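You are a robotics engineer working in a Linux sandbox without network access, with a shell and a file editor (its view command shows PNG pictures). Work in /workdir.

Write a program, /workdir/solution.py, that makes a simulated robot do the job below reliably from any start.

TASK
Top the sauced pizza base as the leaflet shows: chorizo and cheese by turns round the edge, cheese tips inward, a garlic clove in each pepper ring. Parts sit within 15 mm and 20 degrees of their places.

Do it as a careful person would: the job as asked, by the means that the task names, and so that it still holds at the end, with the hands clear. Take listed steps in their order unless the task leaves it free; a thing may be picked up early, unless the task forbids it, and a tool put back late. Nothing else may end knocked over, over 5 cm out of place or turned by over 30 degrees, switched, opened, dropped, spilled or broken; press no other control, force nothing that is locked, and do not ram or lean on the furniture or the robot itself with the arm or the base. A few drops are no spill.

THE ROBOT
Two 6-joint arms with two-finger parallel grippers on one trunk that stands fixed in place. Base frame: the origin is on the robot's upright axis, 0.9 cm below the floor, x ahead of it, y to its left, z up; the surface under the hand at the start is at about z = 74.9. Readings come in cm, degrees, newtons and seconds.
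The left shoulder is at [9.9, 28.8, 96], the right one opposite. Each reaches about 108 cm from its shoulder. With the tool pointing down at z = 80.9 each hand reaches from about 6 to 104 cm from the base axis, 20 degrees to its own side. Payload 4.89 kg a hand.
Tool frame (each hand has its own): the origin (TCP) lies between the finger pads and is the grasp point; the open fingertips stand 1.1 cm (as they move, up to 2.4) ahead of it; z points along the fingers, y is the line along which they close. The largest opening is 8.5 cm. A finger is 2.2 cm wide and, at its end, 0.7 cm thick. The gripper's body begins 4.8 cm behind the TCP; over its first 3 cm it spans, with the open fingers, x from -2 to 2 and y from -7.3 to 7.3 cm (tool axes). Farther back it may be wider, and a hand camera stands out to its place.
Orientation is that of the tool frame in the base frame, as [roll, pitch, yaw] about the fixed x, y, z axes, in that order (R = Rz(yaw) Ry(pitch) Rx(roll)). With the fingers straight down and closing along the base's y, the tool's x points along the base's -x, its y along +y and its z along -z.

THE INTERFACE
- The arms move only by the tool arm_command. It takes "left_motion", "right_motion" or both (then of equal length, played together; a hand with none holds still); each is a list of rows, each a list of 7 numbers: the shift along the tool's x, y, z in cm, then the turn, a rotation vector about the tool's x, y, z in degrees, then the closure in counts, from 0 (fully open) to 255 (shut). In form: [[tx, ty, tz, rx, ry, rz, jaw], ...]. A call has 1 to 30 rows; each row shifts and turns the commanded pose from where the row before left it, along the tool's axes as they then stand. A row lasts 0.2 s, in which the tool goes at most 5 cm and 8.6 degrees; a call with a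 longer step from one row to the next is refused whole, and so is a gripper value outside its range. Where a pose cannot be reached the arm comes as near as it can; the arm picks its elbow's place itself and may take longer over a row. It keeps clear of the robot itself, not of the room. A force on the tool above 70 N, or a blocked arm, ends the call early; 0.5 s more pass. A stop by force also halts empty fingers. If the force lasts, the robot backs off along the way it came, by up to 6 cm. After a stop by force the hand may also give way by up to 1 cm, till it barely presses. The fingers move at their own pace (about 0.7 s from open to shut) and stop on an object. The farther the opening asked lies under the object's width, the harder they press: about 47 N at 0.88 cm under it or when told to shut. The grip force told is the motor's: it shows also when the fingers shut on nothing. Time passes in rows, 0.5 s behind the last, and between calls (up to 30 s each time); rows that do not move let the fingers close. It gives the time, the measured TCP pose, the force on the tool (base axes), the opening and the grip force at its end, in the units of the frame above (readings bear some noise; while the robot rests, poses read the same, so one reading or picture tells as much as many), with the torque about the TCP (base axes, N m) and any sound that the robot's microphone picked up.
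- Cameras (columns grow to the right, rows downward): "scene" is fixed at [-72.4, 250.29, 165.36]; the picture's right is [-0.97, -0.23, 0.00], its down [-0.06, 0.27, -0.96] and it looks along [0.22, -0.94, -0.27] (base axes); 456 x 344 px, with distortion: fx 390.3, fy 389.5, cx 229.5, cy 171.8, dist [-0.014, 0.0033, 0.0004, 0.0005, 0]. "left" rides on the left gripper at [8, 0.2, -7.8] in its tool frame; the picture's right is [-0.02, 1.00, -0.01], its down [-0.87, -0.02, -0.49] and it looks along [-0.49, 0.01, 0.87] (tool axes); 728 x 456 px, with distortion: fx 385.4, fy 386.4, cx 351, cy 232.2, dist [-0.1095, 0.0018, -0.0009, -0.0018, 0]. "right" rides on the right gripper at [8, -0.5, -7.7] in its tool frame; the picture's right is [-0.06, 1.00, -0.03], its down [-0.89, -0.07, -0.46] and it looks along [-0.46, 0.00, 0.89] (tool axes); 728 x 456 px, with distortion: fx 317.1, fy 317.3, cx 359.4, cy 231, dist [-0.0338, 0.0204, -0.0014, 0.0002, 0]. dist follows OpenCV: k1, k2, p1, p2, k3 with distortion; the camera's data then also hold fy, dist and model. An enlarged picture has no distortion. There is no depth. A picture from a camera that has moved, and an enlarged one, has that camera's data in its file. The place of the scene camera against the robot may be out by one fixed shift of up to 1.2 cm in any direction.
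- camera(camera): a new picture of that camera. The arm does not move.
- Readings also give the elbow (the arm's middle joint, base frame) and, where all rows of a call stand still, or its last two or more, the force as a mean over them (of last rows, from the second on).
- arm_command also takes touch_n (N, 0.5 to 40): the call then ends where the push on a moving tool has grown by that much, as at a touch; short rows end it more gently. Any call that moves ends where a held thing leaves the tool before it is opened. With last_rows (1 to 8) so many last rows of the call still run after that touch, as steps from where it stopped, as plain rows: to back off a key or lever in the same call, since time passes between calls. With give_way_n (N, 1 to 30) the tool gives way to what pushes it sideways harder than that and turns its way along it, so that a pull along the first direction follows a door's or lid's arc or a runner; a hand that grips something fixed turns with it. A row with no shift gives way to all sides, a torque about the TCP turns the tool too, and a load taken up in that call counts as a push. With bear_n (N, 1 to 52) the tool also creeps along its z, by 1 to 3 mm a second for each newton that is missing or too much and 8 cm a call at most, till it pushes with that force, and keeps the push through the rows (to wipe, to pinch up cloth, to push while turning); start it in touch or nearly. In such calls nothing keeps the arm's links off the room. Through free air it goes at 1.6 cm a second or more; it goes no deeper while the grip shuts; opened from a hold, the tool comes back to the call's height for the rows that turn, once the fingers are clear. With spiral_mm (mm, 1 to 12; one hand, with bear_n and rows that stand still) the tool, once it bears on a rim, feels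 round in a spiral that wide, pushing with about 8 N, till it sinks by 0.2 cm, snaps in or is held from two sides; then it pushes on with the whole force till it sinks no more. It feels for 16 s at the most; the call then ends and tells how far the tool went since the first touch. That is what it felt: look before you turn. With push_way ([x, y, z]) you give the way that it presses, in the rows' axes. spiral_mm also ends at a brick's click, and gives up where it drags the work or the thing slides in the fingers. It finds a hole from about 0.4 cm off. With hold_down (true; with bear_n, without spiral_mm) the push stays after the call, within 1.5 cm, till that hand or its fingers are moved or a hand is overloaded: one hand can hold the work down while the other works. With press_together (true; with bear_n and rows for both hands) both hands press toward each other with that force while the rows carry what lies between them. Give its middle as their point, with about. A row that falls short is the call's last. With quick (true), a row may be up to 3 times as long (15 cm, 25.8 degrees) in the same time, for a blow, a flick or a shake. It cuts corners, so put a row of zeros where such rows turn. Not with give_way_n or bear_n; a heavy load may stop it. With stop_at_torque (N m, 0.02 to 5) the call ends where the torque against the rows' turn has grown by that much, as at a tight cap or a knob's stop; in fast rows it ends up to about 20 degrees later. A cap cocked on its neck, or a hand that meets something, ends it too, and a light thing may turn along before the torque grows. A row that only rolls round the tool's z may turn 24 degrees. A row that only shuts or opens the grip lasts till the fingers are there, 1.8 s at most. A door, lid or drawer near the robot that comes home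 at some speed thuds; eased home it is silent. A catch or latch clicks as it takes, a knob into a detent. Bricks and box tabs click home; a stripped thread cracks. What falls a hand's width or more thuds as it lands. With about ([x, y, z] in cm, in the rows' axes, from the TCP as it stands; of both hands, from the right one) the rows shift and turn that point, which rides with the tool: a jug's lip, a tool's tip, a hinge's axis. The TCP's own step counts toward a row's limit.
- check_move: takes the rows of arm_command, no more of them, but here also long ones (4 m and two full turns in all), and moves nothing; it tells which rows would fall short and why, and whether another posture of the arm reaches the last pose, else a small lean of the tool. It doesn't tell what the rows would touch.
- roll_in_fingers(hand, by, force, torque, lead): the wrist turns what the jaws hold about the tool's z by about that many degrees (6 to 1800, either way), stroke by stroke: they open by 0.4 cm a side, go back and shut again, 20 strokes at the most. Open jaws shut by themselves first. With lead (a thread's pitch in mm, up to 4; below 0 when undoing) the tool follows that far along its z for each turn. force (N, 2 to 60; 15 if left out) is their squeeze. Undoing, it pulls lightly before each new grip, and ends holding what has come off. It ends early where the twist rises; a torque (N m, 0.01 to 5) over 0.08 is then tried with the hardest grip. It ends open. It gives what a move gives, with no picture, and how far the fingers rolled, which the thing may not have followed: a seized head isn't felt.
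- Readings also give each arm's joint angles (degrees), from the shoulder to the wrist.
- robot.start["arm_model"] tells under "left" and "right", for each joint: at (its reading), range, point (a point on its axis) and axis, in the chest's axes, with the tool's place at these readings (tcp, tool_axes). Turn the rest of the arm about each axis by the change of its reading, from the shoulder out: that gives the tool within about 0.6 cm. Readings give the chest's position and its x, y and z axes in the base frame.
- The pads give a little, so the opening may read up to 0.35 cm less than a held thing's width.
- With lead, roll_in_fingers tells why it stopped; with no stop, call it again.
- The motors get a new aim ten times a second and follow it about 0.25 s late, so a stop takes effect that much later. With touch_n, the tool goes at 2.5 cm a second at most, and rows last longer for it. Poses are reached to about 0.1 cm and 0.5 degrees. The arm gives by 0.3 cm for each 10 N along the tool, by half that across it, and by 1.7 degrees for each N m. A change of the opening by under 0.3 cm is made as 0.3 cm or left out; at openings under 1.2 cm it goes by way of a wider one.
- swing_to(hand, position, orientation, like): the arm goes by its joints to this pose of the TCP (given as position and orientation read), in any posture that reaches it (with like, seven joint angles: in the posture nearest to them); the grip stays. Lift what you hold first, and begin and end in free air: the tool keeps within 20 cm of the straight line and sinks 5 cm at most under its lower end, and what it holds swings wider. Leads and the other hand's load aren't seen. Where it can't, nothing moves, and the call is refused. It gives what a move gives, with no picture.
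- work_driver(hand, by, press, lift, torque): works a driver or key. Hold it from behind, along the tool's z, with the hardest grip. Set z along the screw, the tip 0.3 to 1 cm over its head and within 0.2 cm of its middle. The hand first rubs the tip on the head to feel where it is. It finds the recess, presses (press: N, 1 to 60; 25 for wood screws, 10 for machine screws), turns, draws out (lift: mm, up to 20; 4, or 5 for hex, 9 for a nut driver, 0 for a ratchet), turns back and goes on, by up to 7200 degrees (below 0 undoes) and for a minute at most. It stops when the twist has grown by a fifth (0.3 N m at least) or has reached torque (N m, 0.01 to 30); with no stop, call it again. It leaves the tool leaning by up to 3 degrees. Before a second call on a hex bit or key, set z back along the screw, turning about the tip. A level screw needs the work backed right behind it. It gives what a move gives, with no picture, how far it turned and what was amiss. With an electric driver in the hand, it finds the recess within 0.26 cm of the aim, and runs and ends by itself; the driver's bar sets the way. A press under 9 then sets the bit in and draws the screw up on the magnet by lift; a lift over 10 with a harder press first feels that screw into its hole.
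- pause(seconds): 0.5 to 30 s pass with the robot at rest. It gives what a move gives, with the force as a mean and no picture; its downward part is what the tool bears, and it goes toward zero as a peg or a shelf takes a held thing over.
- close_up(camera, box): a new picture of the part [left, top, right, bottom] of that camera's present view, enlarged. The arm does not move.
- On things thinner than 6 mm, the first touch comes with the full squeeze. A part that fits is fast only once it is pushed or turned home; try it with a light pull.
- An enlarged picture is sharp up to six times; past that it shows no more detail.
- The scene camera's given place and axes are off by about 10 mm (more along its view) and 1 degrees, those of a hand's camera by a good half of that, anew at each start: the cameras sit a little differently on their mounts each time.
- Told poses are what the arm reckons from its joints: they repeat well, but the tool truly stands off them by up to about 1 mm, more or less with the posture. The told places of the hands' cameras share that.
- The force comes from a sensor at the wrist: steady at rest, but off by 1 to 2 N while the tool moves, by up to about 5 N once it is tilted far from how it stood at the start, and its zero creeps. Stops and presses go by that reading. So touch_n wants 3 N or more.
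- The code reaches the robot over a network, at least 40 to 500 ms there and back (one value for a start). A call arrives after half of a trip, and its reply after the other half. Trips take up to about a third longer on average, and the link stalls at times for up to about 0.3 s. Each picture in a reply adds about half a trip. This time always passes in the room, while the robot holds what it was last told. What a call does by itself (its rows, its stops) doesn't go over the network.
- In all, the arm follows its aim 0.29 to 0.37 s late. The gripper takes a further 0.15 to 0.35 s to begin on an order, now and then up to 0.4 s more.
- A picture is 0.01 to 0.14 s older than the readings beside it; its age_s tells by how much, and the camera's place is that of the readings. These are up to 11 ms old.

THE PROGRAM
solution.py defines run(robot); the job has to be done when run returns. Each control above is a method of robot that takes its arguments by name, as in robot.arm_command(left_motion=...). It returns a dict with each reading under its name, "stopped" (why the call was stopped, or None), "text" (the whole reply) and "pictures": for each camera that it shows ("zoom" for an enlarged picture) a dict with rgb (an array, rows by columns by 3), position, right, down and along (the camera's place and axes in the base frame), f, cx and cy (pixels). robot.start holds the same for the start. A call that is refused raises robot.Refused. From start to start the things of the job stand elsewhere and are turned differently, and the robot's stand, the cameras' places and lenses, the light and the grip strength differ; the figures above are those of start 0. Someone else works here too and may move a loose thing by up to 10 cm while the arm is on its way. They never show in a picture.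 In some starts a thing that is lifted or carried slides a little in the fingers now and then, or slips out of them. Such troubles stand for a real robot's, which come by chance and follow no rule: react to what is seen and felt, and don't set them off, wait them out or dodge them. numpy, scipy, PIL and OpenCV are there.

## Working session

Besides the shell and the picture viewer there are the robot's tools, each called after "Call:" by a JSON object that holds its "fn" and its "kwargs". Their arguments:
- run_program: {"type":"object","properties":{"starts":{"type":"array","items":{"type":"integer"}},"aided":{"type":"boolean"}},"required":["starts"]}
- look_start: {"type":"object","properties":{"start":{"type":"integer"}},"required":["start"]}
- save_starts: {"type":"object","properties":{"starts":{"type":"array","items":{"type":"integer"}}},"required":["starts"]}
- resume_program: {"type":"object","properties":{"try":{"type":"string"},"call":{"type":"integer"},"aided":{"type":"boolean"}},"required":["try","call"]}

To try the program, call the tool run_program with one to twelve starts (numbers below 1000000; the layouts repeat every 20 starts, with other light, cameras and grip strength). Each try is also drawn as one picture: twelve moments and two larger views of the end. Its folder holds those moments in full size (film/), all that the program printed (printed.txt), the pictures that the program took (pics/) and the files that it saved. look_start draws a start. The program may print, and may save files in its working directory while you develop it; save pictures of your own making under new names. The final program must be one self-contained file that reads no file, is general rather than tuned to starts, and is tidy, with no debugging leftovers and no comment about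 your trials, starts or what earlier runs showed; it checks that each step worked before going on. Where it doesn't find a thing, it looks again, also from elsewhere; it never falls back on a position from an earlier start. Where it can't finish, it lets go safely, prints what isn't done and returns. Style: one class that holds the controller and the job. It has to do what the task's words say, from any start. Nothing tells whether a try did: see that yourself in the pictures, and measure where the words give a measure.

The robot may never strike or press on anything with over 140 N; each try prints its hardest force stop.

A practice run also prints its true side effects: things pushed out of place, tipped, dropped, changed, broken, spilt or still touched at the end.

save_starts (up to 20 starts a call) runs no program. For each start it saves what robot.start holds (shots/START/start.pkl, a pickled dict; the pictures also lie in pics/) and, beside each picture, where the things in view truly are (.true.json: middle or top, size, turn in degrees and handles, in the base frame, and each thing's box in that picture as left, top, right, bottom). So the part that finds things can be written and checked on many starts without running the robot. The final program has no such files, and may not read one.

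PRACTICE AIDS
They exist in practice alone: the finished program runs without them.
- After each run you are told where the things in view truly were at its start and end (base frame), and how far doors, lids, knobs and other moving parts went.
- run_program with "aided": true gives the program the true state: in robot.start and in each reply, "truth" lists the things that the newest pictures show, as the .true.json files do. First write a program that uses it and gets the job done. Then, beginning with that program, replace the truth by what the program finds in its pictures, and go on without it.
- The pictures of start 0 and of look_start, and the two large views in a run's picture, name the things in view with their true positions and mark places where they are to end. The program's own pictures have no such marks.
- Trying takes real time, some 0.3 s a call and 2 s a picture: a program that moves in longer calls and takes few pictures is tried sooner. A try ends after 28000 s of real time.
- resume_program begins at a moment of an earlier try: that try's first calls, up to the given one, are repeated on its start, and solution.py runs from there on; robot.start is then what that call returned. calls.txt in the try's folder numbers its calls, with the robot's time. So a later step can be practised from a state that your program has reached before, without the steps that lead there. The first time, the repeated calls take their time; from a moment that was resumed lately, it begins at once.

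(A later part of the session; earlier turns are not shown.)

Call:
{"fn": "run_program", "kwargs": {"starts": [5,6], "aided": true}}

```text
start 5: the program ran to its end; ended at 241 s after 148 calls; force stops 0; side effects: none; picture: runs/007_start5/film.png
truly, at the start (base frame, cm): chorizo slice middle [47.8, 28.4, 73.8], turned 146.0 degrees; sheep cheese piece middle [50.3, -20.9, 73.8], turned 111.0 degrees; chorizo slice middle [85.8, 40.9, 74.6], turned -114.0 degrees; sheep cheese piece middle [80.1, -47.2, 73.8], turned 32.0 degrees; chorizo slice middle [49.3, -5.0, 73.8], turned -12.0 degrees; sheep cheese piece middle [66.5, -20.7, 74.9], turned -30.0 degrees; chorizo slice middle [69.4, 48.3, 73.8], turned 87.0 degrees; sheep cheese piece middle [81.1, -40.6, 74.9], turned -127.0 degrees; chorizo slice middle [57.1, 24.2, 74.9], turned -128.0 degrees; sheep cheese piece middle [70.4, -49.7, 73.8], turned -102.0 degrees; chorizo slice middle [65.9, 34.4, 74.9], turned 46.0 degrees; sheep cheese piece middle [87.7, -36.8, 74.9], turned 176.0 degrees; green pepper ring middle [76.5, 33.4, 74.9], turned 1.0 degrees; garlic clove middle [82.7, 24.4, 75.1], turned -52.0 degrees; yellow pepper ring middle [77.5, 24.4, 74.9], turned 6.0 degrees; garlic clove middle [94.1, -28.9, 74.0], turned 168.0 degrees
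truly, at the end (base frame, cm): chorizo slice middle [47.8, 28.4, 73.8], turned 146.0 degrees; sheep cheese piece middle [50.3, -20.9, 73.8], turned 111.0 degrees; chorizo slice middle [85.8, 40.9, 74.6], turned -114.0 degrees; sheep cheese piece middle [80.1, -47.2, 73.8], turned 32.0 degrees; chorizo slice middle [49.3, -5.0, 73.8], turned -12.0 degrees; sheep cheese piece middle [66.5, -20.7, 74.9], turned -30.0 degrees; chorizo slice middle [69.4, 48.3, 73.8], turned 87.0 degrees; sheep cheese piece middle [81.1, -40.6, 74.9], turned -127.0 degrees; sheep cheese piece middle [70.4, -49.7, 73.8], turned -102.0 degrees; chorizo slice middle [65.9, 34.4, 74.9], turned 46.0 degrees; sheep cheese piece middle [87.7, -36.8, 74.9], turned 176.0 degrees; green pepper ring middle [76.5, 33.4, 74.9], turned 1.0 degrees; garlic clove middle [82.7, 24.4, 75.1], turned -52.0 degrees; yellow pepper ring middle [77.5, 24.4, 74.9], turned 6.0 degrees; garlic clove middle [94.1, -28.9, 74.0], turned 168.0 degrees; green pepper ring middle [78.9, -18.2, 74.9], turned 108.0 degrees
short survey right [63. 17. 97.] [ 59.  11. 109.] 
short survey left [ 64. -17.  97.] [ 59. -12. 109.] 
['gre', 'yel', 'gar', 'cho', 'che'] gryrgryroeoeoeoeoeoe yaw 12.0 [12.0] table 73.33 73.3 21

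start 6: the program ran to its end; ended at 237 s after 144 calls; force stops 0; side effects: none; picture: runs/007_start6/film.png
truly, at the start (base frame, cm): chorizo slice middle [64.7, 19.9, 75.8], turned 152.0 degrees; sheep cheese piece middle [78.1, -45.8, 75.8], turned 60.0 degrees; chorizo slice middle [47.0, 8.0, 74.6], turned 149.0 degrees; sheep cheese piece middle [74.9, -29.7, 75.8], turned -37.0 degrees; chorizo slice middle [69.7, 45.6, 74.6], turned -71.0 degrees; sheep cheese piece middle [73.8, -42.3, 75.8], turned 147.0 degrees; chorizo slice middle [72.9, 21.8, 75.8], turned 52.0 degrees; sheep cheese piece middle [107.5, -33.5, 74.6], turned 124.0 degrees; chorizo slice middle [62.5, 12.0, 74.6], turned 79.0 degrees; sheep cheese piece middle [73.0, -52.4, 74.6], turned -39.0 degrees; sheep cheese piece middle [47.7, -24.8, 74.6], turned -163.0 degrees; yellow pepper ring middle [82.2, 25.9, 75.8], turned 76.0 degrees; green pepper ring middle [87.8, -41.1, 75.8], turned 119.0 degrees; yellow pepper ring middle [76.8, 32.9, 75.8], turned 120.0 degrees; green pepper ring middle [89.7, -25.4, 75.8], turned 82.0 degrees; sauced pizza base middle [78.0, -4.2, 75.8], turned -98.0 degrees
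truly, at the end (base frame, cm): chorizo slice middle [64.7, 19.9, 75.8], turned 152.0 degrees; sheep cheese piece middle [78.1, -45.8, 75.8], turned 60.0 degrees; chorizo slice middle [47.0, 8.0, 74.6], turned 149.0 degrees; sheep cheese piece middle [74.9, -29.7, 75.8], turned -37.0 degrees; chorizo slice middle [69.7, 45.6, 74.6], turned -71.0 degrees; sheep cheese piece middle [73.8, -42.3, 75.8], turned 147.0 degrees; chorizo slice middle [72.9, 21.8, 75.8], turned 52.0 degrees; sheep cheese piece middle [107.5, -33.5, 74.6], turned 124.0 degrees; chorizo slice middle [62.5, 12.0, 74.6], turned 79.0 degrees; sheep cheese piece middle [73.0, -52.4, 74.6], turned -39.0 degrees; chorizo slice middle [101.6, 21.4, 74.6], turned -18.0 degrees; sheep cheese piece middle [47.7, -24.8, 74.6], turned -163.0 degrees; yellow pepper ring middle [82.2, 25.9, 75.8], turned 76.0 degrees; garlic clove middle [107.1, 26.6, 74.7], turned 69.0 degrees; green pepper ring middle [87.8, -41.1, 75.8], turned 119.0 degrees; garlic clove middle [97.6, -35.4, 74.7], turned 77.0 degrees
short survey right [73. 13. 97.] [ 67.   7. 109.] 
short survey right [85. -5. 91.] [ 73.  -8. 109.] 
short survey left [ 72. -22.  97.] [ 66. -10. 109.] 
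short survey left [85. -4. 92.] [ 70. -12. 110.] 
short pizza right [ 78.   1. 108.] [ 73.  -2. 110.] 
short near right [ 96. -25. 104.] [ 97. -28. 102.] 
short near left [95. 15. 97.] [95. 16. 96.] 
short near left [104.  27.  90.] [101.  24.  91.] 
['yel', 'gre', 'gar', 'cho', 'che'] yrgryrgroeoeoeoeoeoe yaw -7.5 [-8.0] table 74.12 74.1 22
```

```bash
cd /workdir; ls -la dev; ls runs; wc dev/p*.py; cat dev/p1_geo.py
```

```text
total 60380
drwxr-xr-x 2 agent agent     4096 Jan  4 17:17 .
drwxr-xr-x 7 agent agent     4096 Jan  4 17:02 ..
-rw-r--r-- 1 agent agent  1844998 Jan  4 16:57 above.png
-rw-r--r-- 1 agent agent     1568 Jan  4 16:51 base.py
-rw-r--r-- 1 agent agent      702 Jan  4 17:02 c.py
-rw-r--r-- 1 agent agent     2757 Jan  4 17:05 cal.py
-rw-r--r-- 1 agent agent      256 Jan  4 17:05 cal0.npy
-rw-r--r-- 1 agent agent      389 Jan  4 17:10 cal0.pkl
-rw-r--r-- 1 agent agent      389 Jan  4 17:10 cal1.pkl
-rw-r--r-- 1 agent agent      256 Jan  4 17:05 cal3.npy
-rw-r--r-- 1 agent agent      389 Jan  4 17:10 cal3.pkl
-rw-r--r-- 1 agent agent      256 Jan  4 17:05 cal7.npy
-rw-r--r-- 1 agent agent      389 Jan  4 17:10 cal7.pkl
-rw-r--r-- 1 agent agent     3042 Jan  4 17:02 collect.py
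-rw-r--r-- 1 agent agent      613 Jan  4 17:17 collect2.py
-rw-r--r-- 1 agent agent     1746 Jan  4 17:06 crust.py
-rw-r--r-- 1 agent agent   265574 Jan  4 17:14 det0.pkl
-rw-r--r-- 1 agent agent   304325 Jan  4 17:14 det1.pkl
-rw-r--r-- 1 agent agent   280441 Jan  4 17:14 det3.pkl
-rw-r--r-- 1 agent agent   272706 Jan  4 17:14 det7.pkl
-rw-r--r-- 1 agent agent     1287 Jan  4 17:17 devlog.py
-rw-r--r-- 1 agent agent     1366 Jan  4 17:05 geo.py
-rw-r--r-- 1 agent agent      466 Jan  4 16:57 l.py
-rw-r--r-- 1 agent agent  2920334 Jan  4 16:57 leaf0.png
-rw-r--r-- 1 agent agent  3144315 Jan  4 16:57 leaf22.png
-rw-r--r-- 1 agent agent      850 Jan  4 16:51 m.py
-rw-r--r-- 1 agent agent  4288574 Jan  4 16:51 mont0.png
-rw-r--r-- 1 agent agent  4189473 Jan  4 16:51 mont1.png
-rw-r--r-- 1 agent agent  4083007 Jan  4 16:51 mont2.png
-rw-r--r-- 1 agent agent  4067101 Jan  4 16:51 mont3.png
-rw-r--r-- 1 agent agent  4110721 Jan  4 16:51 mont4.png
-rw-r--r-- 1 agent agent      833 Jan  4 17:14 off.py
-rw-r--r-- 1 agent agent     9771 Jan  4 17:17 p1_geo.py
-rw-r--r-- 1 agent agent    24996 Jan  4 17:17 p2_vision.py
-rw-r--r-- 1 agent agent    19004 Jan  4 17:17 p3_ctl.py
-rw-r--r-- 1 agent agent 29903845 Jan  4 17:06 shapes.pkl
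-rw-r--r-- 1 agent agent      980 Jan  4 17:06 shp.py
-rw-r--r-- 1 agent agent  1471179 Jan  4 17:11 t.png
-rw-r--r-- 1 agent agent     1008 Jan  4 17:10 t1.py
-rw-r--r-- 1 agent agent   495051 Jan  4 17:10 t2.png
-rw-r--r-- 1 agent agent     1640 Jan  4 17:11 t2.py
-rw-r--r-- 1 agent agent     1295 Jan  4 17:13 t3.py
-rw-r--r-- 1 agent agent     1188 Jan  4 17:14 t4.py
002_start1
003_start0
003_start2
004_start0
004_start1
004_start22
005_start0
005_start1
005_start3
005_start7
006_start0
007_start5
007_start6
  227  1237  9771 dev/p1_geo.py
  471  3044 24996 dev/p2_vision.py
  356  2024 19004 dev/p3_ctl.py
 1054  6305 53771 total
"""Top a sauced pizza base as its leaflet shows.

Lengths are in cm, angles in degrees and forces in newtons, all in the robot's base frame.
The toppings' shapes are given for a sauce disc of radius SAUCE_RADIUS and scale with it.
"""
from functools import lru_cache
from itertools import combinations, product
from types import SimpleNamespace

import cv2
import numpy as np
from scipy.ndimage import gaussian_filter, gaussian_filter1d
from scipy.optimize import least_squares
from scipy.spatial.transform import Rotation

SIDE = {"left": 1, "right": -1}
UP = np.array([0.0, 0.0, 1.0])
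FINGERS_DOWN = np.diag([-1.0, 1.0, -1.0])
WORK_AREA = (20.0, -76.0, 122.0, 76.0)
RELIEF_DENSITY = 8
NOMINAL_TABLE = 74.9
JAW_GAPS = (0.0, 1.13, 2.12, 3.24, 4.23, 5.24, 6.83, 8.5)
JAW_COUNTS = (252, 220, 190, 160, 130, 100, 50, 0)
WIDE_OPEN = JAW_GAPS[-1]
FREE_SIGHT = np.array([-np.sin(0.3), 0.0, np.cos(0.3)])
JOINT_SHELL = 7.0 * Rotation.create_group("I").apply([0.6, 0.0, 0.8])

SAUCE_RADIUS = 13.0
SAUCE_HEIGHT = 1.27
PAN_RADIUS = 15.0
CRUST_HEIGHT = 1.5
PAN_PROFILE = ((13.2, SAUCE_HEIGHT), (14.0, SAUCE_HEIGHT + CRUST_HEIGHT), (14.5, 3.35), (PAN_RADIUS, 3.35))
BOARD_HEIGHT = 1.2
# The leaflet, in units of its width: (right, up the sheet) from the middle of its lower edge.
LEAFLET_SLOPE = 60.0
LEAFLET_LENGTH = 0.73
LEAFLET_DISCS = np.array([(-0.36, 0.46), (-0.12, 0.46), (0.12, 0.46), (0.36, 0.46),
                          (-0.36, 0.151), (-0.12, 0.146), (0.12, 0.174), (0.36, 0.164)])
LEAFLET_DISC_SIZES = np.array([(0.095, 0.078)] * 7 + [(0.095, 0.095)])
LEAFLET_ICONS = np.array([(-0.041, 0.612), (0.199, 0.612), (0.439, 0.612), (-0.281, 0.302), (-0.041, 0.302)])
INNER_CIRCLE, OUTER_CIRCLE = 4.67, 10.4

RINGS = ("green ring", "yellow ring")
THICKNESS = {"chorizo": 0.8, "cheese": 0.9, "garlic": 1.2, "green ring": 0.9, "yellow ring": 0.9}
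SQUEEZE = {"chorizo": 0.25, "cheese": 0.14, "garlic": 0.22, "green ring": 0.35, "yellow ring": 0.35}
PLACE_TOLERANCE, TURN_TOLERANCE = 0.8, 13.0
HOVER = 4.5

# Camera places for the left hand; the right hand's are mirrored.
SWEEP = ((36, 40, 10, 0), (58, 42, 9, 0), (79, 44, 15, 3), (68, 24, 30, 14), (58, 16, 10, 0), (36, 12, 10, 0))
SWEEP_SHIFTS = ((0, 0, 0), (4, -6, -3), (-4, 7, -6))
CALIBRATION_VIEWS = (((-24, 4, 29), -30), ((-2, 22, 30), 60), ((-6, -18, 32), -110),
                     ((-12, 20, 30), -120), ((-14, -16, 30), 50), ((3, 4, 25), -20))


# ---------------------------------------------------------------- geometry

def unit(vectors):
    return vectors / np.linalg.norm(vectors, axis=-1, keepdims=True)


def heading(angle):
    """Level unit vectors at these angles from the x axis."""
    angle = np.radians(angle)
    return np.stack([np.cos(angle), np.sin(angle), np.zeros_like(angle)], axis=-1)


def bearing(vector):
    return np.degrees(np.arctan2(vector[..., 1], vector[..., 0]))


def wrap(angle, period=360.0):
    return (angle + period / 2) % period - period / 2


def turn(rotation_vector):
    return Rotation.from_rotvec(rotation_vector, degrees=True).as_matrix()


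def swing(start, end):
    """Rotation vector of the shortest turn from one direction to another."""
    axis = np.cross(start, end)
    sine = np.linalg.norm(axis)
    return axis / max(sine, 1e-12) * np.degrees(np.arctan2(sine, np.dot(start, end)))


def apart(first, second):
    """Distance as seen from above."""
    return np.linalg.norm(np.asarray(first)[..., :2] - np.asarray(second)[..., :2], axis=-1)


def level_grid(area, z, density):
    """Points of a level plane; rows run along y and columns along x."""
    x, y = np.meshgrid(area[0] + np.arange(round((area[2] - area[0]) * density)) / density,
                       area[1] + np.arange(round((area[3] - area[1]) * density)) / density)
    return np.dstack([x, y, np.full_like(x, z)]).astype(np.float32)


def climb(score, starts, spread, rounds=10, count=40, shrink=0.8):
    """Raise score(rows of parameters) from each start by a narrowing random search.

    Returns the results and their scores, the best first.
    """
    noise = np.random.default_rng(0)
    best = np.array(starts, float, ndmin=2)
    rows, size = np.arange(len(best))[:, None], best.shape[1]
    blend = best
    for step in range(rounds):
        trials = blend[:, None] + noise.normal(size=(len(best), count, size)) * spread * shrink ** step
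        trials[:, 0], trials[:, 1] = best, blend
        scores = score(trials.reshape(-1, size)).reshape(len(best), count)
        leaders = trials[rows, np.argsort(-scores, axis=1)[:, :count // 8]]
        best, blend = leaders[:, 0], leaders.mean(axis=1)
    order = np.argsort(-scores.max(axis=1))
    return best[order], scores.max(axis=1)[order]


def fingertip(gap):
    """How far the fingertips stand ahead of the TCP; their links swing on an arc."""
    return np.sqrt(5.75 ** 2 - (gap / 2 - 0.57) ** 2) - 3.3


def finger_boxes(gap):
    """Pads, finger links and knuckles as boxes (low corner, high corner) in the tool frame."""
    tip, boxes = fingertip(gap), []
    for side in (-1, 1):
        for half_width, inner, outer, top, bottom in ((1.1, 0.0, 0.78, 3.9, 0.0),
                                                      (1.4, 0.7, 1.5, 3.9, 1.8),
                                                      (2.0, 0.0, 3.1, 8.0, 3.7)):
            low, high = sorted((side * (gap / 2 + inner), side * (gap / 2 + outer)))
            boxes.append(((-half_width, low, tip - top), (half_width, high, tip - bottom)))
    return boxes


def box_points(low, high, spacing):
    """Points all over the faces of a box."""
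    lines = [np.linspace(a, b, int(np.ceil((b - a) / spacing)) + 1) for a, b in zip(low, high)]
    points = np.stack(np.meshgrid(*lines), axis=-1).reshape(-1, 3)
    return points[(np.isclose(points, low) | np.isclose(points, high)).any(axis=1)]


@lru_cache(maxsize=256)
def hand_points(gap, margin):
    """The hand's outside in the tool frame, widened sideways by the margin."""
    body = [((-4.2, -6.6, -9.5), (4.2, 6.6, -6.0)), ((-4.5, -4.5, -20.0), (4.5, 4.5, -7.0)),
            ((4.0, -3.5, -13.0), (12.0, 3.5, -6.0))]
    wider = np.array([margin, margin, 0.0])
    boxes = zip(finger_boxes(gap) + body, [0.3, 0.7, 1.0] * 2 + [2.0] * 3)
    return np.vstack([box_points(low - wider, high + wider, spacing) for (low, high), spacing in boxes])


def tool_axes(yaw, lean=(0.0, 0.0, 0.0)):
    """The tool turned about the vertical and then leant by a level rotation vector."""
    return turn(lean) @ turn(UP * yaw) @ FINGERS_DOWN


# ---------------------------------------------------------------- cameras

def make_view(picture, hand, fingers):
    """A picture with its camera; `told` keeps the camera's place before calibration."""
    eye = np.array(picture["position"], float)
    axes = np.array([picture["right"], picture["down"], picture["along"]], float)
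    return SimpleNamespace(
        hand=hand, rgb=np.ascontiguousarray(picture["rgb"]), eye=eye, axes=axes, told=(eye, axes),
        focal=np.array([picture["f"], picture.get("fy", picture["f"])]),
        centre=np.array([picture["cx"], picture["cy"]]),
        dist=np.array(picture.get("dist", np.zeros(5)), float),
        fingers=fingers, clear=np.ones(picture["rgb"].shape[:2], np.uint8))


def remounted(view, error):
    """The view with the shift and turn of the camera on its mount taken into account."""
    eye, axes = view.told
    return SimpleNamespace(**{**vars(view), "eye": eye + error[:3] @ axes,
                              "axes": turn(error[3:]) @ axes})


def project(view, points):
    local = (points - view.eye) @ view.axes.T
    flat = np.clip(local[..., :2] / np.maximum(local[..., 2:], 1e-3), -1.5, 1.5)
    x, y = flat[..., 0], flat[..., 1]
    k1, k2, p1, p2, k3 = view.dist
    square = x * x + y * y
    capped = np.minimum(square, 2.5)
    radial = 1 + capped * (k1 + capped * (k2 + capped * k3))
    bent = np.stack([x * radial + 2 * p1 * x * y + p2 * (square + 2 * x * x),
                     y * radial + 2 * p2 * x * y + p1 * (square + 2 * y * y)], axis=-1)
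    return bent * view.focal + view.centre


def rays(view, pixels):
    """Directions through these pixels, in the camera's own axes."""
    bent = (np.reshape(pixels, (-1, 1, 2)) - view.centre) / view.focal
    flat = cv2.undistortPointsIter(bent, np.eye(3), view.dist, None, None, (3, 40, 1e-9))[:, 0]
    return np.column_stack([flat, np.ones(len(flat))])


def cast(eye, directions, z):
    """Where rays from the eye meet the level z."""
    return eye + directions * (z - eye[2]) / directions[..., 2:]


def sample(view, points):
    """The colours seen at a grid of points, and whether each point is in clear view."""
    pixels = project(view, points).astype(np.float32)
    colours = cv2.remap(view.rgb.astype(np.float32), pixels, None, cv2.INTER_LINEAR,
                        borderMode=cv2.BORDER_REPLICATE)
    ahead = unit(points - view.eye) @ view.axes[2] > 0.58
    return colours, (cv2.remap(view.clear, pixels, None, cv2.INTER_NEAREST) > 0) & ahead


def hide(view, corners, margin):
    """Mark the part of the view that a convex body with these corners covers."""
    corners = np.asarray(corners, float)
    shares = np.linspace(0, 0.5, 4)[:, None, None, None]
    points = (corners[:, None] * shares + corners[None] * (1 - shares)).reshape(-1, 3)
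    points = points[(points - view.eye) @ view.axes[2] > 0.5]
    if len(points) > 2:
        hull = cv2.convexHull(project(view, points).astype(np.int32))
        cv2.fillConvexPoly(view.clear, hull, 0)
        cv2.polylines(view.clear, [hull], True, 0, int(2 * np.radians(margin) * view.focal[0]) + 1)


def log_colour(colours):
    """Differences of this depend little on the light and on the camera's colour cast."""
    return np.log(colours + np.float32(15))
```

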